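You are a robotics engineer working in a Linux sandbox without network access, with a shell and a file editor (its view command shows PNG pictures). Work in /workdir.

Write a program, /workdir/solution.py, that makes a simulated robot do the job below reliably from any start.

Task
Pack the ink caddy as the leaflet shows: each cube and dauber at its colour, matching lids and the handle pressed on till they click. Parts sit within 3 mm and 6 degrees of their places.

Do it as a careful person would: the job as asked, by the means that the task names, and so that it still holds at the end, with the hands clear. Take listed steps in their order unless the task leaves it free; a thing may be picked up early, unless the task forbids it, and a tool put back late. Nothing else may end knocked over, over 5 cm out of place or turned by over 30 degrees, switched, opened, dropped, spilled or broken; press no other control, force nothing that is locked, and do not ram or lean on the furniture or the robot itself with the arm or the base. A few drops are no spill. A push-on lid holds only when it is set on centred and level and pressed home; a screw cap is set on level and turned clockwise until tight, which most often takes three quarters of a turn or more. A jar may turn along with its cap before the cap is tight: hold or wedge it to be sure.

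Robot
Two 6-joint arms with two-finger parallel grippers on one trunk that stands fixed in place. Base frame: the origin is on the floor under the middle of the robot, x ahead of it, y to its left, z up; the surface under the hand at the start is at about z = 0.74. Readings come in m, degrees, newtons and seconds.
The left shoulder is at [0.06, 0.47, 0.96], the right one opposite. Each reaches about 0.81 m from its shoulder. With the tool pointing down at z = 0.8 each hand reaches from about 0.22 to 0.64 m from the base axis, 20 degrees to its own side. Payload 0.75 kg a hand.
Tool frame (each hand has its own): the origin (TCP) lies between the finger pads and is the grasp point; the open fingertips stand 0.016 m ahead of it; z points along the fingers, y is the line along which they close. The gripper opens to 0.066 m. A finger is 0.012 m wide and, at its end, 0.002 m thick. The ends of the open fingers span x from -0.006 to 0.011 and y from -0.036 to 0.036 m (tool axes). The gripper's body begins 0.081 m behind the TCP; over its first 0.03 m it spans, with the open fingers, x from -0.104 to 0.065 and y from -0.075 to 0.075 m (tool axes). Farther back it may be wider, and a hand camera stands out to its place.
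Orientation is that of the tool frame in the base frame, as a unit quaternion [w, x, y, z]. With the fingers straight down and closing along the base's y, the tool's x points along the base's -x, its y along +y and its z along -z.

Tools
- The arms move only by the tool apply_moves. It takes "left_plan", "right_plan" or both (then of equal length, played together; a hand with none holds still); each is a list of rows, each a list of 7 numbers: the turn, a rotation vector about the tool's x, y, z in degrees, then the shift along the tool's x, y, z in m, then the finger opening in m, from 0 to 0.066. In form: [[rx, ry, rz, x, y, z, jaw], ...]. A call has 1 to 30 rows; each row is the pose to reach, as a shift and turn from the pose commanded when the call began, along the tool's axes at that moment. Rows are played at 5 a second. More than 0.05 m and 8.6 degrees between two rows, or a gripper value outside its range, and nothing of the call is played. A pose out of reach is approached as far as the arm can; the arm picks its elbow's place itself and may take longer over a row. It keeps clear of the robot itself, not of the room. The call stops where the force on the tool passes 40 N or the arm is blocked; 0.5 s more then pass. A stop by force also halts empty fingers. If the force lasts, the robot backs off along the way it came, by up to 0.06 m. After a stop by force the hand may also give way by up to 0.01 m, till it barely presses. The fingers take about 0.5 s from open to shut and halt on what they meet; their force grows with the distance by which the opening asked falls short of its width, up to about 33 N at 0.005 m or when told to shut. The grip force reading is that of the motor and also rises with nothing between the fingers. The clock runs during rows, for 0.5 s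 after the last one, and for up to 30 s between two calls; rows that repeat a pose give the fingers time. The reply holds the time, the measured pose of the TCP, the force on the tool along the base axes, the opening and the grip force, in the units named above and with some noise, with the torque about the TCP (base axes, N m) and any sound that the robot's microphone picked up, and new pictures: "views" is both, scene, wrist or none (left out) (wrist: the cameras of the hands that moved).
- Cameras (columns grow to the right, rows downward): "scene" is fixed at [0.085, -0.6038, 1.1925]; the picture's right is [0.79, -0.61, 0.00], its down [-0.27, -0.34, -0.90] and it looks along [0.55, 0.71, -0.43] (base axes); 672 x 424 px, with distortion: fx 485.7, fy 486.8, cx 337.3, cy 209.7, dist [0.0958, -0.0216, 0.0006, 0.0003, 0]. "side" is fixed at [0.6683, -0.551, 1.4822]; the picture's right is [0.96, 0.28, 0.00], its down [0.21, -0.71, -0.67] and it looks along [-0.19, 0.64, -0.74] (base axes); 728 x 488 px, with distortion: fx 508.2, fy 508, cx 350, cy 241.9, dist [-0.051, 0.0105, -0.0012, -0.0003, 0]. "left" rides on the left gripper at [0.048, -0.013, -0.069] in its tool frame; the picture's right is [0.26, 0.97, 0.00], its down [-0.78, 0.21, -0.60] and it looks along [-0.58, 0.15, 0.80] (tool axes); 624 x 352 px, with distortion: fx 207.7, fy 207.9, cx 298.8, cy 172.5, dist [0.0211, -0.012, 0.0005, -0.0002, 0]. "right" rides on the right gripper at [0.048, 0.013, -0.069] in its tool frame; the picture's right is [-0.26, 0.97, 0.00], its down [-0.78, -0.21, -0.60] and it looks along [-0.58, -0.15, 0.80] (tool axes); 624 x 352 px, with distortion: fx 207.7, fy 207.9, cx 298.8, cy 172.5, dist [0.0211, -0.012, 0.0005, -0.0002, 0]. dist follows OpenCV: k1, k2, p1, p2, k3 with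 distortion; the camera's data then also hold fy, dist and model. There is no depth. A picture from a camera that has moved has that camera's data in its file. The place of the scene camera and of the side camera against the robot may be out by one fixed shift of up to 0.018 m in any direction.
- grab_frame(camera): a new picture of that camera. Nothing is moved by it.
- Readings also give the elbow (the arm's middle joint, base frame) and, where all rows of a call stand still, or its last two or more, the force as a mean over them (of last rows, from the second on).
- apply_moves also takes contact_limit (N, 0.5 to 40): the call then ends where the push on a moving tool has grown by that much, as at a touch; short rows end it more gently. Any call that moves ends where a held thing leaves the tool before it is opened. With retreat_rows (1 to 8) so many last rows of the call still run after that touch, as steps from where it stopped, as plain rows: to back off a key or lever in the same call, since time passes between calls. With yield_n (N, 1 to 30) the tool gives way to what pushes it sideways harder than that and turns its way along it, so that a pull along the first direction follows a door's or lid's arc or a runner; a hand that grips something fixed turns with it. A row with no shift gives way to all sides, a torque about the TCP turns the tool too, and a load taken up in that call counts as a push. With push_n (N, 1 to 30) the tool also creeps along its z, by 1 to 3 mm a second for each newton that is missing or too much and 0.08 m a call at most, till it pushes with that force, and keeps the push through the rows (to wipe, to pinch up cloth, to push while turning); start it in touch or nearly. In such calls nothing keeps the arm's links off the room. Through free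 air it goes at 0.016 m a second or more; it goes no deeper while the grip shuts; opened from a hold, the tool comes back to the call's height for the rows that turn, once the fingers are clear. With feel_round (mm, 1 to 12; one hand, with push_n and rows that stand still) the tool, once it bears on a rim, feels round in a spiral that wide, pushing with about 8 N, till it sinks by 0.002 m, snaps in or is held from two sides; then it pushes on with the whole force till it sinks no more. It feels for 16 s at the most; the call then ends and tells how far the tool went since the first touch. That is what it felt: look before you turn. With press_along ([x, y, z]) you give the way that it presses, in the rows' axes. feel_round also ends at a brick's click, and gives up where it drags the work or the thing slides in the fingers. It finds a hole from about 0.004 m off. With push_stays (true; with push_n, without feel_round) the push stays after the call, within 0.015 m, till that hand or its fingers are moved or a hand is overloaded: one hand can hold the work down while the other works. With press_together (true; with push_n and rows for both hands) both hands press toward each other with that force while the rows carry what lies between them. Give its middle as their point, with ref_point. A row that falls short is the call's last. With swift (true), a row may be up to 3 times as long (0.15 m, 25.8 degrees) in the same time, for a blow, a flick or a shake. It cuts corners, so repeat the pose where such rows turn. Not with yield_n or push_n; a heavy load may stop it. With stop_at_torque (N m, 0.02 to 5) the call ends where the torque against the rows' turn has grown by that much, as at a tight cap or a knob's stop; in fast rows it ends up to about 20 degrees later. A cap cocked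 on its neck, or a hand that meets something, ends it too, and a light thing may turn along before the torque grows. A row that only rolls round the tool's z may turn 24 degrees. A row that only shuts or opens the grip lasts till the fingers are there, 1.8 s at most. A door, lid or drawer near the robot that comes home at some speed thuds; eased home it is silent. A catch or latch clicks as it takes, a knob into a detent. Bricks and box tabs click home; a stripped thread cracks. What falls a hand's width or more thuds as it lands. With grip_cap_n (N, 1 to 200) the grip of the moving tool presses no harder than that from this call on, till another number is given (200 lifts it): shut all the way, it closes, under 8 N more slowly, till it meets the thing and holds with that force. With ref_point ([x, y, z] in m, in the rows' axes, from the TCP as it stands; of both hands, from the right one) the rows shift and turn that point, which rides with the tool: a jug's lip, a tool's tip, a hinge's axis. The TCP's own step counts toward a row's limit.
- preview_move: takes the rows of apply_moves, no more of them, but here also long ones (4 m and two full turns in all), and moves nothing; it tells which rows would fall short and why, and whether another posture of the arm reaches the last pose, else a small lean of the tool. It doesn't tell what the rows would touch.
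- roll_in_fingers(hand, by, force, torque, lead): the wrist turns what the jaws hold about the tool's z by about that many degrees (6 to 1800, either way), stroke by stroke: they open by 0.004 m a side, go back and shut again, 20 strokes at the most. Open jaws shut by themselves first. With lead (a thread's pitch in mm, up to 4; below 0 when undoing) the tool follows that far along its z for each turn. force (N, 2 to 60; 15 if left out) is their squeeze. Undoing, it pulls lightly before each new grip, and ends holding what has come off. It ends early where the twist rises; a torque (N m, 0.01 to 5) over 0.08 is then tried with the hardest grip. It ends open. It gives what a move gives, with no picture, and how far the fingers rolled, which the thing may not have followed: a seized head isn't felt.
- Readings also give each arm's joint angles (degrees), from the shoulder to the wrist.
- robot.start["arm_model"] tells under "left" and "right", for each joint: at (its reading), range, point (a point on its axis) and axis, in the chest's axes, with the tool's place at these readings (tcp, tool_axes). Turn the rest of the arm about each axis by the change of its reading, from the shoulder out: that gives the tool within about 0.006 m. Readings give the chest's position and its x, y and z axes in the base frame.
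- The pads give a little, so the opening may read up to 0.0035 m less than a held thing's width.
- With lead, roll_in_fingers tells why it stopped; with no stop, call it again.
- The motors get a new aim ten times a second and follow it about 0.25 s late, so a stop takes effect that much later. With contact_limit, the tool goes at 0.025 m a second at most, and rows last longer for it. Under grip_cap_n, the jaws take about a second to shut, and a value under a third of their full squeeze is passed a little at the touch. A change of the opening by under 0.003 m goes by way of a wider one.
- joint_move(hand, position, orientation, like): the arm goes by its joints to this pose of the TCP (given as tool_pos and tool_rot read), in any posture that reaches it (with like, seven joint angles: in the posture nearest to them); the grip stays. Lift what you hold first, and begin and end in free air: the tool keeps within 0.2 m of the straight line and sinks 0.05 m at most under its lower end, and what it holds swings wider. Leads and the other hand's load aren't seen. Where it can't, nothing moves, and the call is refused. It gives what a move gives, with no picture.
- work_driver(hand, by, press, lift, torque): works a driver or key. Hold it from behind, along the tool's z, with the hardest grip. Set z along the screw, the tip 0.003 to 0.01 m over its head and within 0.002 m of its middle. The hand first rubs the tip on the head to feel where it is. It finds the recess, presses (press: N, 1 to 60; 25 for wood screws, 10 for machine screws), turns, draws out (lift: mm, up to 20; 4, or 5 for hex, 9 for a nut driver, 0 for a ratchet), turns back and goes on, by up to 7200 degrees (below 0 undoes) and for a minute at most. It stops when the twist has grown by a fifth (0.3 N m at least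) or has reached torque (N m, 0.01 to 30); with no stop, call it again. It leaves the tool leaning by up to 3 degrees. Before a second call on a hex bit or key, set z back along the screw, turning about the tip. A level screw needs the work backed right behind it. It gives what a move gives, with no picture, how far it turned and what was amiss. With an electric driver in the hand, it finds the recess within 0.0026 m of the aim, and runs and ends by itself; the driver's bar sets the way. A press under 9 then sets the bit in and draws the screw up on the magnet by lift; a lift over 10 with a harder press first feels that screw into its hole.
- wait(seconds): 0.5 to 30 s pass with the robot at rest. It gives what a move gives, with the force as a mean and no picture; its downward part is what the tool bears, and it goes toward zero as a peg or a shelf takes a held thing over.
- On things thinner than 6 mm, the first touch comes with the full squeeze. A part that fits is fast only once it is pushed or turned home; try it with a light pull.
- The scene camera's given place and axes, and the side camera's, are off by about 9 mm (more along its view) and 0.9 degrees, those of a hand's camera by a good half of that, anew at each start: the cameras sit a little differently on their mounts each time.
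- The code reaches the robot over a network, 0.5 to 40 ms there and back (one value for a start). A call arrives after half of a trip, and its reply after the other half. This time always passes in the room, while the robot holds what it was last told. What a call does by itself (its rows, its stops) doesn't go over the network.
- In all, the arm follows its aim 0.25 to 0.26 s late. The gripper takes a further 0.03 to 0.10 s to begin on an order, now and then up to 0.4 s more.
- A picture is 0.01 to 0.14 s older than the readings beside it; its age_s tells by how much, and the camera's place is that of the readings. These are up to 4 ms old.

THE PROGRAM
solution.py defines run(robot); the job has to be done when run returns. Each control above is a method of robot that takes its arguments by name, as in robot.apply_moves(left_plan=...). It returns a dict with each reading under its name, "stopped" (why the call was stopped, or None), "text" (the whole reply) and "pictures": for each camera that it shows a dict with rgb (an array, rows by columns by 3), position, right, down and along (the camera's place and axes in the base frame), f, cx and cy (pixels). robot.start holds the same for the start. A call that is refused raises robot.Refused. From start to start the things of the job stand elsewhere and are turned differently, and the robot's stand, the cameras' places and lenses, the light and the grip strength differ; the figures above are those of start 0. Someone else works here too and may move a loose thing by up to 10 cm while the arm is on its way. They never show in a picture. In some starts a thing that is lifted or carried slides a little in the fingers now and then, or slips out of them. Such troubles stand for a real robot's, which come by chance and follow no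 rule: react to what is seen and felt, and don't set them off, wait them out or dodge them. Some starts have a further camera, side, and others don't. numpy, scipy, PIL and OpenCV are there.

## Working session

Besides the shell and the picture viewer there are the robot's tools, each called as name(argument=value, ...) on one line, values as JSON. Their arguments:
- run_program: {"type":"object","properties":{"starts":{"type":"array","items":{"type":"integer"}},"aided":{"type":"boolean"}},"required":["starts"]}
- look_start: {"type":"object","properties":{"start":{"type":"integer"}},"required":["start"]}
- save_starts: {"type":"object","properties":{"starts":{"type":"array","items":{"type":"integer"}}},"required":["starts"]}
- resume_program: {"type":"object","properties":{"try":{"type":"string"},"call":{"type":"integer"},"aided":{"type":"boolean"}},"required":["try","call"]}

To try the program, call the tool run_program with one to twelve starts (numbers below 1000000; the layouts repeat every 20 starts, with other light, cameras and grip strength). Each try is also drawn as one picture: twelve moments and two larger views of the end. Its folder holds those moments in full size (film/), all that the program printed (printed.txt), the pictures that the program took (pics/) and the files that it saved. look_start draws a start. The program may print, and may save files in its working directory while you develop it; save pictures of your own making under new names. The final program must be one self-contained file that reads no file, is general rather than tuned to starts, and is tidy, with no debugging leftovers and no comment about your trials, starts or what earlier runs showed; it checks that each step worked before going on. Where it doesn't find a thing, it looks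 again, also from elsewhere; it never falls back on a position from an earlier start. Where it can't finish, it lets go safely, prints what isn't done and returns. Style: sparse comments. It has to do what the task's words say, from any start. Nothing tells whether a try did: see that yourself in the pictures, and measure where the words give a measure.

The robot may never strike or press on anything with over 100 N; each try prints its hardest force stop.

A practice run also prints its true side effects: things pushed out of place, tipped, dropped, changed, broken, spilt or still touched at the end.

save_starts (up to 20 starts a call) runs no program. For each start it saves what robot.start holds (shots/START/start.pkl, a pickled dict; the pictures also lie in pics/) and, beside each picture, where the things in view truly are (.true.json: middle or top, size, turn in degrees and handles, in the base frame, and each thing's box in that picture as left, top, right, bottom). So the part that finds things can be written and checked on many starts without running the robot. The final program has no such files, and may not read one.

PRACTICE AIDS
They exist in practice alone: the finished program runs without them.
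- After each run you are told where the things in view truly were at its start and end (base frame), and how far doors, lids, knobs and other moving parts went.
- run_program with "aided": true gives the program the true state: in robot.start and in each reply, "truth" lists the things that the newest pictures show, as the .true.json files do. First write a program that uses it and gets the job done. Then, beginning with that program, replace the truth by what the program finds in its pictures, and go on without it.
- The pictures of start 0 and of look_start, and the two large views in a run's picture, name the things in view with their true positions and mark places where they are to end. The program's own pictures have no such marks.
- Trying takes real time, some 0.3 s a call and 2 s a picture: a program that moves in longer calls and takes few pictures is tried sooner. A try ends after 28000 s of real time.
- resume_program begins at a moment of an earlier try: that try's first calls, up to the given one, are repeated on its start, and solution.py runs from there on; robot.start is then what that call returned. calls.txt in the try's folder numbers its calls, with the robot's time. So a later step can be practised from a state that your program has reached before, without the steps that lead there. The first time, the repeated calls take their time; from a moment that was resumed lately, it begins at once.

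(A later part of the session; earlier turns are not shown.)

```bash
cd /workdir && cat rec.py && cat src/j_job.py
```

```text
# ---------------------------------------------------------------- development only
import pickle, time, os, traceback, sys
np.set_printoptions(precision=1, suppress=True, linewidth=200)
LOG, EVENTS, CFG = open("log.txt", "w"), open("events.pkl", "wb"), {}
if os.path.exists("/workdir/cfg.py"):
    exec(open("/workdir/cfg.py").read(), CFG)


class Recorder:
    def __init__(self, robot):
        self.robot, self.start, self.Refused, self.calls, self.t, self.truth = robot, robot.start, robot.Refused, 0, 0, {}
        self.note(robot.start)

    def note(self, reply):
        self.t = reply.get("t", self.t)
        self.truth = {t["name"].replace("ink ", ""): t for t in reply.get("truth") or []} or self.truth
        if reply.get("heard") or reply.get("stopped"):
            log("   HEARD", reply.get("heard"), "STOP", reply.get("stopped"))

    def __getattr__(self, name):
        if name.startswith("__"):

        def call(**options):
            self.calls += 1
            if self.calls > CFG.get("most", 850):
                raise RuntimeError("dev cut-off")
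            try:
                reply = getattr(self.robot, name)(**options)
            except self.Refused as refusal:
                log("REFUSED", name, str(refusal)[:200])
                raise
            self.note(reply)
            return reply
        return call


def log(*a):
    print(f"{REC.calls:4d} {REC.t:6.1f} {time.process_time():5.0f}", *a, file=LOG, flush=True)


def show(T):
    return "None" if T is None else f"{T[:3, 3] * 1e3}{deg(turn_of(T[:3, :3]))}"


def snapshot():
    s = JOB.scene
    return dict(cal={k: v for k, v in JOB.calibration.__dict__.items()}, caddy=s.caddy, leaflet=s.leaflet, mats={h: m.pose for h, m in s.mats.items()},
                parts=[{k: getattr(p, k) for k in ("pose", "place", "lost", "packed", "moves", "handled")} for p in s.parts],
                arms={h: {k: (str(v) if k == "load" and v else v) for k, v in a.__dict__.items() if k not in ("robot", "calibration", "reply", "grasp")} for h, a in JOB.arms.items()},
                known=JOB.caddy_known, arm=JOB.arm and JOB.arm.hand)


def event(kind, **data):
    state = snapshot()
    if kind != "advance":
        state["cal"] = {k: v for k, v in state["cal"].items() if k != "sightings"}
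    pickle.dump(dict(kind=kind, call=REC.calls, state=state, truth=REC.truth, **data), EVENTS)
    EVENTS.flush()


def spy(cls, name, before=None, after=None):
    inner = getattr(cls, name)

    def outer(*a, **k):
        kept = before(*a, **k) if before else None
        result = inner(*a, **k)
        if after:
            after(kept, result, *a, **k)
        return result
    setattr(cls, name, outer)


def off_truth(part, pose):
    t = REC.truth.get(str(part))
    if t is None or pose is None:
        return ""
    return f"err {(apply(pose, part.height / 2 * Z) - t['centre']) * 1e3} tilt {tilt_of(pose):.0f}/{t['tilt']}"


def after_look(_, view, arm):
    view.call = REC.calls
    event("look", hand=arm.hand, q=view.q, opening=view.opening, by=sys._getframe(2).f_code.co_name)


def after_fit(_, fit, views, model, pose, *a, **k):
    by = sys._getframe(2).f_code.co_name
    if by in ("sight_caddy",) or by == "follow_caddy" and (fit.share < 0.75 or fit.count < 35 or apart(pose, fit.pose)[0] > 0.003):
        log("    fit", by, f"{fit.share:.2f} {fit.count:.0f}", show(inv(pose) @ fit.pose))


def after_part_fit(_, fit, part, views, pose, *a):
    if sys._getframe(2).f_code.co_name == "seated" and (sys._getframe(4).f_code.co_name not in ("inspect", "<dictcomp>") or fit.share < .4 or apart(pose, fit.pose)[0] > .002):
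        log("    seatfit", part, f"{fit.share:.2f}", show(inv(pose) @ fit.pose))


def after_held(_, fit, part, view, tool, hold):
    log("    held", f"{fit.share:.2f}", show(inv(shift(*TIP)) @ fit.pose @ inv(hold) @ shift(*TIP)))


def after_refit(_, result, scene, part, guess, views, within):
    if sys._getframe(2).f_code.co_name == "pick":
        log("    close", f"{result[1]:.2f}", show(inv(guess) @ result[0]), off_truth(part, result[0]))


def after_update(old, _, scene, view, focus):
    log("    update", "LOST" if focus.lost else "", show(inv(old[str(focus)]) @ focus.pose), off_truth(focus, focus.pose),
        [f"{p} moved {norm(apply(old[str(p)], p.height / 2 * Z) - p.middle) * 1e3:.0f}" for p in scene.parts
         if p.pose is not None and old[str(p)] is not None and norm(apply(old[str(p)], p.height / 2 * Z) - p.middle) > 0.006])


def after_work(_, __, arm, stages, *a):
    if sys._getframe(2).f_code.co_name == "insert":
        goal = sys._getframe(2).f_locals["goal"]
        log("    work", show(inv(goal) @ arm.pose @ arm.hold), arm.reply[arm.hand + "_contact_force"])
    else:
        log("    work miss", (arm.pose - stages[-1][0])[:3, 3] * 1e3, arm.reply[arm.hand + "_contact_force"])


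def before_transfer(job, part, move):
    lean = lambda T: deg(np.arctan2(-T[2, 0], -T[2, 2]))
    g = move.grasp.tool
    log("  move", part, move.hand, "pitch", move.grasp.pitch, f"open {move.opening * 1e3:.0f} from", part.middle * 1e3, f"tilt {tilt_of(part.pose):.0f} lean {lean(move.source @ g):.0f}",
        "PACK" if move.packs else f"to {move.target[:3, 3] * 1e3} tilt {tilt_of(move.target):.0f}", f"lean {lean(move.target @ g):.0f}")


def before_advance(job, part):
    log("advance", part, part.moves, "caddy", job.scene.caddy[:2, 3] * 1e3)
    event("advance", part=str(part))


def after_survey(_, __, job):
    for p in job.scene.parts:
        log("  ", p, "LOST" if p.lost else f"{p.middle * 1e3} {tilt_of(p.pose):.0f}")


def after_solve(_, __, cal):
    res = np.array([twist_of(inv(cal.tool(h, q) @ cal.mounts[h] @ seen) @ cal.pose_of(m)) * [57, 57, 57, 1e3, 1e3, 1e3] for w, h, q, seen, m in cal.sightings]).reshape(-1, 6)
    log("  solve", len(res), *(("rms", np.sqrt((res ** 2).mean(0)), "max", abs(res).max(0)) if len(res) else ()))


spy(Arm, "look", after=after_look)
spy(Arm, "work", after=after_work)
spy(Arm, "settle", after=lambda _, __, arm, T: log("    settled", (arm.pose - T)[:3, 3] * 1e3))
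spy(Arm, "grip", after=lambda _, __, arm, opening: opening or log("    gripped", arm.opening))
spy(Scene, "trace", after=after_refit)
spy(Scene, "update", lambda scene, view, focus: {str(p): p.pose for p in scene.parts}, after_update)
spy(Job, "transfer", before_transfer)
spy(Job, "advance", before_advance)
spy(Job, "survey", after=after_survey)
spy(Job, "search", after=lambda _, __, job, part: log("  found", part, part.middle * 1e3, off_truth(part, part.pose)))
spy(Scene, "note_packed", after=lambda _, __, scene, part: log("    packed", part, off_truth(part, part.pose)))
spy(Scene, "seated", after=lambda _, r, scene, part, view, caddy: r or log("    not seated", part, r))
spy(Part, "fit", after=after_part_fit)
spy(Part, "fit_held", after=after_held)
spy(Job, "press", lambda job, part: log("  press", part))
spy(Job, "inspect", lambda job: log("inspect"), lambda _, __, job: log("  doubts", [str(p) for p in job.scene.parts if p.lost]))
plain_print = print


def print(*a, **k):
    plain_print(*a, **k)
    if "file" not in k:
        log("  SETBACK", *a)


spy(Job, "locate_caddy", after=lambda _, __, job, guess: log("  caddy", show(job.scene.caddy), REC.truth.get("weighted caddy")))
spy(Calibration, "solve", after=after_solve)
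spy(Calibration, "add_fingers", lambda cal, hand, fit: log("  fingers", hand, round(fit.share, 2)))
plain_fit, plain_run, plain_init = fit_pose, run, Job.__init__


def fit_pose(*a, **k):
    fit = plain_fit(*a, **k)
    after_fit(None, fit, *a, **k)
    return fit


def job_init(job, robot):
    global JOB
    plain_init(job, robot)
    JOB = job
    if CFG.get("resume"):
        folder, call = CFG["resume"]
        with open(f"/workdir/runs/{folder}/events.pkl", "rb") as f:
            while True:
                e = pickle.load(f)
                if e["kind"] == "advance" and e["call"] == call:
                    break
        s, scene = e["state"], job.scene
        job.calibration.__dict__.update(s["cal"])
        scene.caddy, scene.leaflet, job.caddy_known, job.arm = s["caddy"], s["leaflet"], s["known"], job.arms[s["arm"]]
        job.marks = itertools.count(100)
        for h in SIDE:
            scene.mats[h].pose = s["mats"][h]
            job.arms[h].jaw, job.arms[h].clicks = s["arms"][h]["jaw"], s["arms"][h]["clicks"]
        for p, d in zip(scene.parts, s["parts"]):
            p.__dict__.update(d)
            p.moves = 0
            p.marking = CADDY_BOXES[0] if p is scene.handle else block(17, 38, 20, 39, p.place[0, 3] * 1e3, 41 * np.sign(p.place[1, 3]))
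        job.survey = lambda: None
        REC.calls = call + 2
    if "setup" in CFG:
        CFG["setup"](job, globals())


Job.__init__ = job_init


def run(robot):
    global REC
    REC = Recorder.__new__(Recorder)
    REC.__init__(robot)
    try:
        plain_run(REC)
    except Exception:
        log(traceback.format_exc())
        print(traceback.format_exc()[-900:])
    log("end")
# ---------------------------------------------------------------- the job

SURVEY = {"right": [(0.58, -0.15), (0.56, -0.36), (0.45, -0.36), (0.45, -0.15), (0.32, -0.13), (0.32, -0.36)],
          "left": [(0.32, 0.18), (0.48, 0.2), (0.65, 0.23), (0.67, 0.43), (0.49, 0.43), (0.34, 0.42)]}
OUTSKIRTS = [(0.52, 0.03), (0.33, 0), (0.76, 0.36), (0.6, 0.55), (0.42, 0.56), (0.68, -0.26), (0.5, -0.52), (0.34, -0.52)]
NUDGES = np.array([(0, 0), (0, 0), (1.5, 0), (-1.5, 0), (0, 1.5), (0, -1.5)]) * MM
MOST_MOVES = 12


class Job:
    def __init__(self, robot):
        self.robot, self.calibration, self.scene = robot, Calibration(), Scene()
        self.planner = Planner(self.scene, self.calibration)
        self.arms = {hand: Arm(robot, hand, self.calibration) for hand in SIDE}
        self.marks, self.random = itertools.count(), np.random.default_rng(0)
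        self.arm, self.caddy_known, self.troubled = self.arms["left"], False, False

    @property
    def clicks(self):
        """How many parts have been heard to click on and not to come off."""
        return sum(arm.clicks for arm in self.arms.values())

    @property
    def latched(self):
        return [part for part in self.scene.parts if part.packed and part.clicks]

    @property
    def hands(self):
        """Both hands; first the one that travelled last."""
        return sorted(SIDE, key=lambda hand: hand != self.arm.hand)

    # getting about

    def travel(self, arm, T):
        """Goes to a pose, as low as it can while keeping well clear of everything."""
        outline, obstacles, start, best = arm.outline(), self.scene.obstacles(), arm.target, (None, -np.inf)
        for height in TABLE + np.arange(0.075, 0.25, 0.015):
            ends = [moved(A, max(0, height - apply(A, outline)[:, 2].min()) * Z) for A in (start, T)]
            path = arc(arm.hand, *arm.joints_for(np.array(ends)))
            points = apply(np.array([self.calibration.tool(arm.hand, q) for q in path]), outline)
            room = min(points[..., 2].min() - TABLE - 0.05, gaps(obstacles, points).min())
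            best = better(best, (arm.line(start, ends[0]) + path + arm.line(ends[1], T), room - height / 50))
            if room > 0.014:
                break
        self.arm = arm
        arm.play(best[0])

    def clear_hands(self):
        for hand in self.hands:
            if not self.arms[hand].parked:
                self.travel(self.arms[hand], parking(hand))

    def use(self, hand):
        """Gives an arm to work with, once the other is out of its way."""
        if not self.arms[OTHER[hand]].parked:
            self.clear_hands()
        return self.arms[hand]

    def behold(self, spot, distance, swerve=0, hands=tuple(SIDE)):
        hand, tool = self.planner.vantage(np.array([*spot[:2], TABLE + 0.01]), distance, swerve, hands)
        arm = self.use(hand)
        arm.jaw = OPEN
        self.travel(arm, tool)
        return arm.look()

    # looking

    def learn_mount(self, arm):
        best = Fit(None)
        for heading in (0, 30, -30, 60):
            arm.play(arc(arm.hand, arm.aim, arm.joints_for(parking(arm.hand) @ frame(rz(rad(heading))))))
            best = max(best, fit_fingers(arm.picture(), arm.hand), key=lambda fit: fit.share)
            if best.share > 0.8:
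                break
        if best.share < 0.4:
            raise Setback(f"the {arm.hand} camera doesn't show the fingers")
        self.calibration.add_fingers(arm.hand, best)

    def sight_caddy(self, hand, mark, guess, stations):
        """Looks at the caddy from these distances and sides, and notes what is seen for the calibration."""
        views = []
        for distance, swerve in stations:
            view, fit = self.behold(guess[:3, 3], distance, swerve * SIDE[hand], [hand]), Fit(None)
            if self.scene.caddy is not None:
                fit = fit_pose([view], caddy_edges, guess, spread(3, 10), (10, 8, 6, 4, 3, 2, 2), self.scene.screens(None, guess))
            if fit.share < 0.7:
                fit = max(fit, seek_caddy(view, guess), key=lambda fit: fit.count)
            if fit.share > 0.55 and fit.count > 80 or fit.share > 0.68 and fit.count > 45:
                self.calibration.add_sighting(mark, view, fit)
                self.calibration.whites.setdefault(hand, caddy_white(view, fit.pose))
                self.scene.put_caddy(fit.pose)
                guess, views = self.scene.caddy, views + [view]
                if len(views) == 2:
                    return views
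        raise CaddyLost("the caddy is not to be seen")

    def locate_caddy(self, guess):
        """Finds the caddy with both hands, calibrates them on it and reads its colours."""
        mark, views = next(self.marks), []
        for hand in self.hands:
            views += self.sight_caddy(hand, mark, guess, [(0.18, 30), (0.12, -20), (0.22, 0), (0.15, 10), (0.26, -30)])
            guess = self.scene.caddy
        self.recalibrate(views)
        if not self.calibration.agrees(mark):
            self.calibration.forget(mark)
            raise CaddyLost("the views of the caddy disagree")
        self.scene.put_caddy(self.calibration.pose_of(mark))
        self.scene.assign(read_slots(views, self.scene.caddy))
        self.caddy_known = True
        return mark, views

    def recalibrate(self, views):
        self.calibration.solve()
        for view in views:
            self.calibration.place(view)

    def survey(self):
        scene = self.scene
        for arm in self.arms.values():
            self.learn_mount(arm)
        mark, views = self.locate_caddy(flat(0.5, 0.02))
        for hand in self.hands:
            views += [self.behold(spot, 0.18, 15 * SIDE[hand], [hand]) for spot in SURVEY[hand]]
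        for hand, mat in scene.mats.items():
            mat.pose = seek_mat(views, hand)
            for view in views:
                fit = fit_pose([view], mat.edges, mat.pose, spread(1, 6), (10, 8, 6, 4, 3, 2, 2))
                if fit.share > 0.6 and fit.count > 40:
< truncated lines 350-369 >
...t"], *OUTSKIRTS], key=lambda spot: norm(start - spot)):
            swerve = self.random.uniform(10, 35) * self.random.choice((1, -1))
            view = self.behold(spot + self.random.uniform(-0.02, 0.02, 2), 0.15 + part.height / 2, swerve)
            pose, score = scene.find(part, [view]) if part.pose is None else scene.trace(part, part.pose, [view], np.inf)
            if score > 0.7 * FOUND:
                second = self.behold(pose[:3, 3], 0.11 + part.height / 2, -swerve, [view.hand])
                best = better(best, scene.trace(part, pose, [view, second], 0.05))
            if best[1] > SURE:
                break
        if best[0] is None:
            raise Setback("it is not to be seen")
        part.pose, part.lost = best[0], False

    def looks_seated(self, part):
        """Whether a close look from one of several sides shows the part in its place, or none shows it to be missing."""
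        scene, verdicts = self.scene, []
        for swerve in (20, -20, 55, -55):
            if not any(verdicts):
                view = self.behold(apply(scene.caddy, part.place[:3, 3]), 0.13 + 0.05 * scene.handle.handled, swerve)
                verdicts.append(scene.seated(part, view, scene.follow_caddy(view)))
        return any(verdicts) or False not in verdicts

    def inspect(self):
        """Presses home what was heard to come off, and looks the packed parts over; those out of place have to be sought."""
        scene = self.scene
        for part in reversed(self.latched):
            if self.clicks < len(self.latched):
                self.press(part)
        covered = [cube for cube, lid in zip(scene.cubes, scene.lids) if lid.packed]
        verdicts = {part: [] for part in scene.parts if part.packed and part not in covered}
        for hand, swerve in itertools.product(self.hands, (25, -25)):
            if verdicts:
                view = self.behold(scene.caddy[:3, 3], 0.17, swerve * SIDE[hand], [hand])
                caddy = scene.follow_caddy(view)
                verdicts = {part: [*earlier, verdict] for part, earlier in verdicts.items()
                            if not (verdict := scene.seated(part, view, caddy))}
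        for part in verdicts:
            if False in verdicts[part] and not self.looks_seated(part):
                part.packed, part.lost = False, True

    # handling

    def pick(self, arm, part, move):
        scene, grasp = self.scene, move.grasp
        part.pose, arm.jaw = move.source, move.opening
        tool = part.pose @ grasp.tool
        self.travel(arm, moved(tool, 0.065 * unit(upward(tool) - tool[:3, 2])))
        scene.update(arm.look(), part)
        tool, (distance, angle) = part.pose @ grasp.tool, apart(part.pose, move.source)
        blocked = gaps(scene.things(part), apply(tool[None], gripper(arm.jaw))).min() < 0
        if part.lost or distance > 0.012 or angle > 12 or blocked:
            raise Setback("things are not as they were last seen")
        arm.slide(moved(tool, 0.02 * upward(tool)))
        pose, score = scene.trace(part, part.pose, [arm.look()], 0.025)
        distance, angle = apart(pose, part.pose)
        if score < 0.7 * FOUND or distance > 0.012 or angle > 15:
            part.pose, part.lost = (pose, False) if score > FOUND else (part.pose, True)
            raise Setback("it is not as it seemed")
        part.pose, part.handled, tool = pose, True, pose @ grasp.tool
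        arm.slide(moved(tool, 0.016 * upward(tool)))
        arm.work([(tool, 0 * Z)], 5 * MM)
        miss = (tool - arm.pose)[:3, 3]
        if 4 * MM < norm(miss - MM * Z) < 8 * MM:
            arm.work([(moved(tool, 0.5 * miss), 0 * Z)], 5 * MM)
        if norm((tool - arm.pose)[:3, 3] - MM * Z) > 4.5 * MM:
            raise Setback("the fingers don't get round it")
        hold = grasp.centred(inv(arm.pose) @ part.pose)
        arm.grip(0)
        if not -3.6 * MM < arm.opening - grasp.width < 0:
            arm.grip(move.opening)
            part.lost = True
            raise Setback("the fingers don't hold it squarely")
        arm.load, arm.hold, arm.grasp = part, hold, grasp
        part.pose, part.lost = None, True
        arm.slide(moved(arm.pose, 0.025 * upward(tool)), 0.008)

    def check_hold(self, arm, view, tool):
        """Measures how the part sits in the fingers, which this view has at the given pose. Gives how well that shows."""
        fit = arm.load.fit_held(view, tool, arm.hold)
        if fit.share > SURE:
            arm.hold = fit.pose
        return fit.share

    def release(self, arm, opening, way, force=0 * Z):
        part = arm.load
        arm.relax(force)
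        part.pose, arm.load = arm.pose @ arm.hold, None
        arm.grip(opening)
        arm.slide(moved(arm.pose, 0.045 * way), 0.015)

    def put_down(self, arm, target):
        part = arm.load
        self.travel(arm, moved(target, 0.018 * Z) @ inv(arm.hold))
        self.check_hold(arm, arm.look(), arm.pose)
        with suppress(Setback):
            arm.slide(moved(target, 0.01 * Z) @ inv(arm.hold))
            arm.work([(moved(target, -MM * Z) @ inv(arm.hold), -2 * Z)])
        if arm.load:
            self.release(arm, part.width + 13 * MM, -arm.pose[:3, 2])
            part.pose, part.lost = target, False

    def hover(self, arm, place, observer):
        """Brings the load over its place, and measures both. Gives the caddy's pose."""
        scene, part, caddy, plain = self.scene, arm.load, self.scene.caddy, 0
        planned = caddy @ place @ arm.grasp.tool
        for move in (self.travel, Arm.slide, Arm.slide, Arm.slide):
            tool = caddy @ place @ inv(arm.hold)
            tool = moved(tool, (part.depth + 0.016) * Z + part.aside(caddy, tool))
            distance, angle = apart(arm.pose, tool)
            if plain > SURE and distance < 6 * MM and angle < 4:
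                break
            if apart(tool, planned)[1] > 25:
                raise Setback("it has turned in the fingers")
            move(arm, tool if plain > SURE or move is not Arm.slide else moved(tool, 0.012 * Z + self.random.uniform(-8, 8, 3) * MM))
            view, load = arm.look(), part.solids(arm.pose @ arm.hold)
            if observer:
                other = observer.look()
                seen = scene.follow_caddy(other, load)
            caddy = scene.follow_caddy(view, load)
            plain = self.check_hold(arm, *((other, seen @ inv(caddy) @ arm.pose) if observer else (view, arm.pose)))
        if plain < SURE - 0.08 * part.moves:
            raise Setback("it doesn't sit in the fingers as it should")
        return caddy

    def insert(self, arm, place, observer):
        """Sets the load into its place, trying a little to each side where it doesn't go in."""
        part, clicks, deep = arm.load, self.clicks, 0
        for nudge in NUDGES:
            caddy = self.hover(arm, place, observer)
            goal = caddy @ place @ shift(*nudge)
            corner = np.sign(apply(inv(goal), shoulder(arm.hand))) * [1, 1, 0]
            above, entry, *home = [(goal @ pose @ inv(arm.hold), goal[:3, :3] @ force) for pose, force in part.way_in(corner)]

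            def offset():
                return apply(inv(goal), (arm.pose @ arm.hold)[:3, 3])
            arm.settle(above[0])
            arm.work([entry])
            if offset()[2] < max(part.depth - 2 * MM, 9 * MM):
                arm.work(home)
                for force in part.presses:
                    if self.clicks == clicks and offset()[2] > -4 * MM:
                        arm.work([(home[-1][0], -force * Z)])
                deep += offset()[2] < 2.5 * MM
                if self.clicks > clicks or deep > part.clicks:
                    return self.scene.put_caddy(moved(caddy, goal[:3, :3] @ np.clip(offset(), -2.5 * MM, 2.5 * MM)))
            arm.relax()
            arm.slide(moved(arm.pose, (part.depth + 0.01) * Z), 0.008)
        raise Setback("it doesn't go in")

    def press(self, part):
        """Presses a part that sits in its place home with the shut fingertips. Tells whether it clicked."""
        top, clicks = part.place @ shift(z=part.height), self.clicks
        hand, heading, lean = self.planner.hooking(apply(self.scene.caddy, top[:3, 3]), 0 * Z)
        arm = self.use(hand)
        arm.jaw = 0

        def touching(caddy, height):
            return pointing(apply(caddy @ top, height * Z), heading, lean) @ shift(*-TIP)
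        self.travel(arm, touching(self.scene.caddy, 0.025))
        caddy = self.scene.follow_caddy(arm.look())
        arm.settle(touching(caddy, 5 * MM))
        for force in (3, 12, 18, 25):
            if self.clicks == clicks:
                arm.work([(touching(caddy, -MM), -force * Z)])
        arm.relax()
        arm.slide(moved(arm.pose, 0.04 * Z), 0.01)
        return self.clicks > clicks

    def transfer(self, part, move):
        scene, arm, observer = self.scene, self.use(move.hand), None
        place = inv(scene.caddy) @ move.target
        self.pick(arm, part, move)
        if not move.packs:
            return self.put_down(arm, move.target)
        if part is scene.handle:
            observer = self.arms[OTHER[arm.hand]]
            observer.jaw = OPEN
            self.travel(observer, self.planner.lookout(observer.hand, move.target @ inv(arm.hold)))
        clicks = self.clicks
        self.insert(arm, place, observer)
        self.release(arm, part.width + 9 * MM, Z, -5 * Z * part.clicks)
        done = self.clicks > clicks
        if not part.clicks:
            with suppress(CaddyLost):
                view = arm.look()
                done = scene.seated(part, view, scene.follow_caddy(view))
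        if not (done or self.confirm(part)):
            raise Setback("it isn't firmly in its place")
        scene.note_packed(part)

    def confirm(self, part):
        """Whether a part that lies about in its place is properly there; one that hasn't clicked is pressed home."""
        if part.clicks and self.clicks <= len(self.latched):
            return self.press(part)
        return self.looks_seated(part)

    def draw_caddy(self):
        """Hooks the shut fingers into one of the caddy's holes and pulls it closer."""
        scene = self.scene
        hook, pull, poses = self.planner.haul()
        lane = [CADDY_BOXES[0].placed(pose) for pose in poses[2:]]
        for part in scene.parts:
            if not (part.lost or part.packed) and min(box.distance(apply(part.pose, part.hull)).min() for box in lane) < 0.012:
                move = self.planner.plan(part, lane)
                if move:
                    return self.transfer(part, move)
        hand, heading, lean = self.planner.hooking(apply(scene.caddy, hook), pull)
        arm = self.use(hand)
        arm.jaw = 0

        def hooked(caddy, height):
            return pointing(apply(caddy, hook + height * Z), heading, lean) @ shift(*-TIP)
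        self.travel(arm, hooked(scene.caddy, 0.025))
        caddy = scene.follow_caddy(arm.look())
        arm.settle(hooked(caddy, 3 * MM))
        self.caddy_known, start = False, hooked(caddy, -6 * MM)
        arm.work([(start, -6 * Z)])
        drawing = 6 * unit(pull) - 7 * Z
        arm.work([(start, drawing), (moved(start, pull), drawing)], 6 * MM)
        arm.relax()
        scene.put_caddy(moved(poses[-1], (arm.pose - moved(start, pull))[:3, 3]))
        arm.slide(moved(arm.pose, 0.04 * Z), 0.01)

    def advance(self, part):
        """Does the next thing that is needed to get a part packed."""
        scene = self.scene
        if norm(scene.caddy[:2, 3] - (BERTH, 0)) > 0.045 and not all(dauber.packed for dauber in scene.daubers):
            return self.draw_caddy()
        if part.lost:
            self.search(part)
        goal = scene.caddy @ part.place
        distance, angle = apart(goal, part.like(part.pose, goal))
        if distance < 7 * MM and angle < 8 and self.confirm(part):
            return scene.note_packed(part)
        move = self.planner.plan(part)
        if move:
            return self.transfer(part, move)
        loose = [other for other in scene.parts[:-1] if not (other.lost or other.packed or other is part)]
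        for other in sorted(loose, key=lambda other: norm(other.middle - part.middle))[:2]:
            move = norm(other.middle - part.middle) < 0.09 and self.planner.plan(other, part.solids(part.pose))
            if move:
                return self.transfer(other, move)
        part.lost = True
        raise Setback("no way to take it")

    def withdraw(self):
        """Backs off after a setback, and puts down what is still held."""
        self.arm.relax()
        self.arm.slide(moved(self.arm.pose, 0.035 * upward(self.arm.pose)), 0.01)
        for hand, arm in self.arms.items():
            if arm.load:
                self.put_down(self.use(hand), self.planner.rest_for(arm.load, hand, arm.grasp))
        self.troubled = False

    def attempt(self, action, *arguments):
        """Whether the action came through; what an earlier setback has left undone is put right first."""
        try:
            if self.troubled:
                self.withdraw()
            if self.scene.caddy is not None and not self.caddy_known:
                self.locate_caddy(self.scene.caddy)
            action(*arguments)
            return True
        except Setback as setback:
            print(", ".join([*map(str, arguments), str(setback)]))
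            self.troubled, self.caddy_known = True, self.caddy_known and not isinstance(setback, CaddyLost)
            return False

    def work_through(self, step):
        """Whether all parts of a step got packed; one that gives trouble waits for the others."""
        while waiting := [part for part in step if not part.packed]:
            part = min(waiting, key=lambda part: part.moves // 4)
            if part.moves == MOST_MOVES:
                return False
            part.moves += 1
            self.attempt(self.advance, part)
        return True

    def pack(self):
        """Does the leaflet's steps in their order, and after each puts right what an inspection finds."""
        if not any(self.attempt(self.survey) for _ in range(3)):
            return
        for part in self.scene.parts:
            if part.lost:
                self.attempt(self.search, part)
        steps = []
        for step in self.scene.steps:
            steps.append(step)
            for _ in range(3):
                if not all(map(self.work_through, steps)):
                    return
                if self.attempt(self.inspect) and all(part.packed for part in itertools.chain(*steps)):
                    break

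    def finish(self):
        self.caddy_known = True
        for _ in range(4):
            if self.attempt(self.clear_hands):
                break


def run(robot):
    job = Job(robot)
    job.pack()
    job.finish()
    undone = [str(part) for part in job.scene.parts if not part.packed]
    print("Not packed: " + ", ".join(undone) if undone else "The caddy is packed.")
```

```bash
cd /workdir && cat src/g_arm.py && sed -n 112,142p src/j_job.py
```

```text
# ---------------------------------------------------------------- arm control

class Setback(Exception):
    """A step did not work; the robot withdraws and tries again."""


class CaddyLost(Setback):
    """The caddy has to be sought again."""


STIFFNESS = np.array([155, 265, 260, 70, 40, 10])


def parking(hand):
    return pointing((0.33, 0.4 * SIDE[hand], 0.98))


def lead(q, sense):
    """How far past these angles the joints are told to go, against weight and friction, when moving in this sense."""
    lower = np.sin(q[1] + q[2])
    weight = -np.array([0, 1.17 * np.sin(q[1] + BEND) + 0.78 * lower, 0.41 * lower, 0, 0, 0])
    return rad(weight + sense * np.array([0.14, 0.38 - 0.56 * weight[1], 0.42, 0.18, 0.2, 0.15]))


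def eased(count):
    s = np.arange(1, count + 1) / count
    return s * s * (3 - 2 * s)


def between(A, B, share):
    return frame(A[:3, :3] @ turn(share * turn_of(A[:3, :3].T @ B[:3, :3])), A[:3, 3] + share * (B - A)[:3, 3])


def arc(hand, start, end):
    """A path on which the joints turn evenly."""
    poses = [forward(hand, start + share * (end - start)) for share in np.linspace(0, 1, 9)]
    distance, angle = np.max([apart(A, B) for A, B in zip(poses, poses[1:])], 0)
    return [start + share * (end - start) for share in eased(int(12 * max(distance / 0.032, angle / 7)) + 2)]


def stepped(hand, start, end):
    """The way between two commands, in steps that a row can make."""
    distance, angle = apart(forward(hand, start), forward(hand, end))
    return np.linspace(start, end, int(max(distance / 0.046, angle / 8)) + 2)[1:]


class Arm:
    """One arm, driven in calibrated coordinates. Its soft joints are told to go past their aims."""

    def __init__(self, robot, hand, calibration):
        self.robot, self.hand, self.calibration = robot, hand, calibration
        self.jaw, self.clicks = OPEN, 0
        self.load = self.hold = self.grasp = None
        self.read(robot.start)
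        self.synchronise()

    def read(self, reply):
        self.q = joints_read(self.hand, reply)
        self.reply, self.opening = reply, reply[f"{self.hand}_width"]
        self.listen(reply)

    def listen(self, reply):
        self.clicks += str(reply.get("heard")).count("snap") - str(reply.get("heard")).count("pop")

    def synchronise(self):
        """Makes the commanded pose known, which all rows refer to."""
        self.command = self.q + lead(self.q, 0)
        T = forward(self.hand, self.command)
        x, y, z, w = Rotation.from_matrix(T[:3, :3]).as_quat()
        try:
            self.read(self.robot.joint_move(hand=self.hand, position=T[:3, 3].tolist(), orientation=[w, x, y, z],
                                            like=list(self.reply[f"{self.hand}_joint angles"])))
        except self.robot.Refused:
            self.command = self.q
        self.aim, self.sense, self.bias, self.force = self.q, np.zeros(6), np.zeros(6), np.zeros(3)

    @property
    def pose(self):
        return self.calibration.tool(self.hand, self.q)

    @property
    def target(self):
        return self.calibration.tool(self.hand, self.aim)

    @property
    def parked(self):
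        return apart(self.pose, parking(self.hand))[0] < 0.05

    def joints_for(self, T):
        return self.calibration.joints(self.hand, T)

    def outline(self):
        """Points on the gripper and its load, in the tool's frame."""
        load = [apply(self.hold, self.load.hull)] if self.load else []
        return np.vstack([gripper(max(self.jaw, self.opening)), *load])

    def send(self, commands):
        back = inv(forward(self.hand, self.command))
        steps = [twist_of(back @ forward(self.hand, command)) for command in commands]
        rows = np.array([[*deg(step[:3]), *step[3:], self.jaw] for step in steps]).tolist()
        self.read(self.robot.apply_moves(**{f"{self.hand}_plan": rows}, views="none"))
        self.command, stopped = commands[-1], self.reply["stopped"]
        if stopped:
            self.synchronise()
        if self.load and self.opening < 0.5 * self.grasp.width:
            self.load.pose, self.load = flat(*self.pose[:2, 3], yaw_of(self.pose @ self.hold)), None
            raise Setback("it has slipped out of the fingers")
        if stopped:
            raise Setback(f"the {self.hand} arm was stopped: {stopped}")

    def give(self, q, force):
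        """The joints' deflection when the fingertips push with this force."""
        T, J = forward(self.hand, q), jacobian(self.hand, q)
        push = T[:3, :3].T @ force
        return J.T @ np.r_[np.cross(TIP, push), push] / STIFFNESS

    def play(self, path, forces=None):
        """Follows a path of joint angles, in free air or pushing with these forces."""
        commands, last = [], self.aim
        for k, q in enumerate(path):
            going = abs(q - last) > rad(0.05)
            self.sense, last = np.where(going, np.sign(q - last), self.sense), np.where(going, q, last)
            commands.append(q + lead(q, self.sense) + self.bias + (0 if forces is None else self.give(q, forces[k])))
        rows = [row for a, b in zip([self.command, *commands], [*commands, commands[-1]]) for row in stepped(self.hand, a, b)]
        for k in range(0, len(rows), 30):
            self.send(rows[k:k + 30])
        self.aim, self.force = path[-1], np.zeros(3) if forces is None else forces[-1]
        if forces is None:
            if apart(self.pose, self.target)[0] > 0.02:
                self.synchronise()
                raise Setback(f"the {self.hand} arm was held up")
            self.bias, self.aim = np.clip(self.bias + 0.6 * (self.aim - self.q), *rad([-1.5, 1.5])), self.q

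    def line(self, A, B, step=0.02):
        """A straight path, with rows of at most this length."""
        distance, angle = apart(A, B)
        return [self.joints_for(between(A, B, share)) for share in eased(int(1.5 * max(distance / step, angle / 5)) + 1)]

    def slide(self, T, step=0.02):
        self.play(self.line(self.target, T, step))

    def settle(self, T):
        for _ in range(4):
            self.slide(T, 0.01)
            if norm((self.pose - T)[:2, 3]) < 0.6 * MM:
                break

    def work(self, stages, step=2 * MM):
        """Moves the tool slowly, in touch with something, through stages that each give a pose and a force."""
        path, forces = [], []
        for (A, a), (B, b) in zip([(self.target, self.force), *stages], stages):
            distance, angle = apart(A, B)
            count = int(max(distance / step, angle / 1.5, norm(b - a) / 5)) + 1
            shares = np.minimum(np.arange(1, count + 2) / count, 1)
            path += [self.joints_for(between(A, B, s)) for s in shares]
            forces += [a + s * (b - a) for s in shares]
        self.play(path, forces)

    def relax(self, force=0 * Z):
        """Takes the push off, or down to this force, without pulling back."""
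        self.aim, self.sense = self.q, np.zeros(6)
        self.play([self.q] * 2, [force] * 2)

    def grip(self, opening):
        self.jaw = opening
        self.send([self.command] * 2)

    def picture(self):
        reply = self.robot.grab_frame(camera=self.hand)
        self.listen(reply)
        return View(reply["pictures"][self.hand], self.hand, self.q, self.opening)

    def look(self):
        view = self.picture()
        self.calibration.place(view)
        hide_fingers(view, self.calibration.mounts[self.hand])
        return view


    def recalibrate(self, views):
        self.calibration.solve()
        for view in views:
            self.calibration.place(view)

    def survey(self):
        scene = self.scene
        for arm in self.arms.values():
            self.learn_mount(arm)
        mark, views = self.locate_caddy(flat(0.5, 0.02))
        for hand in self.hands:
            views += [self.behold(spot, 0.18, 15 * SIDE[hand], [hand]) for spot in SURVEY[hand]]
        for hand, mat in scene.mats.items():
            mat.pose = seek_mat(views, hand)
            for view in views:
                fit = fit_pose([view], mat.edges, mat.pose, spread(1, 6), (10, 8, 6, 4, 3, 2, 2))
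                if fit.share > 0.6 and fit.count > 40:
                    self.calibration.add_sighting(hand, view, fit)
        self.recalibrate(views)
        scene.put_caddy(self.calibration.pose_of(mark))
        scene.leaflet = seek_leaflet(views)
        for hand, mat in scene.mats.items():
            if hand not in self.calibration.places:
                raise Setback(f"the {hand} mat is not to be seen")
            mat.pose = self.calibration.pose_of(hand)
        scene.handle.pose, scene.handle.lost = scene.seats(scene.handle)[0], False
        for part in scene.parts[:-1]:
            pose, score = scene.find(part, views)
            if score > FOUND:
                part.pose, part.lost = pose, False
            self.robot.wait(seconds=0.5)
```

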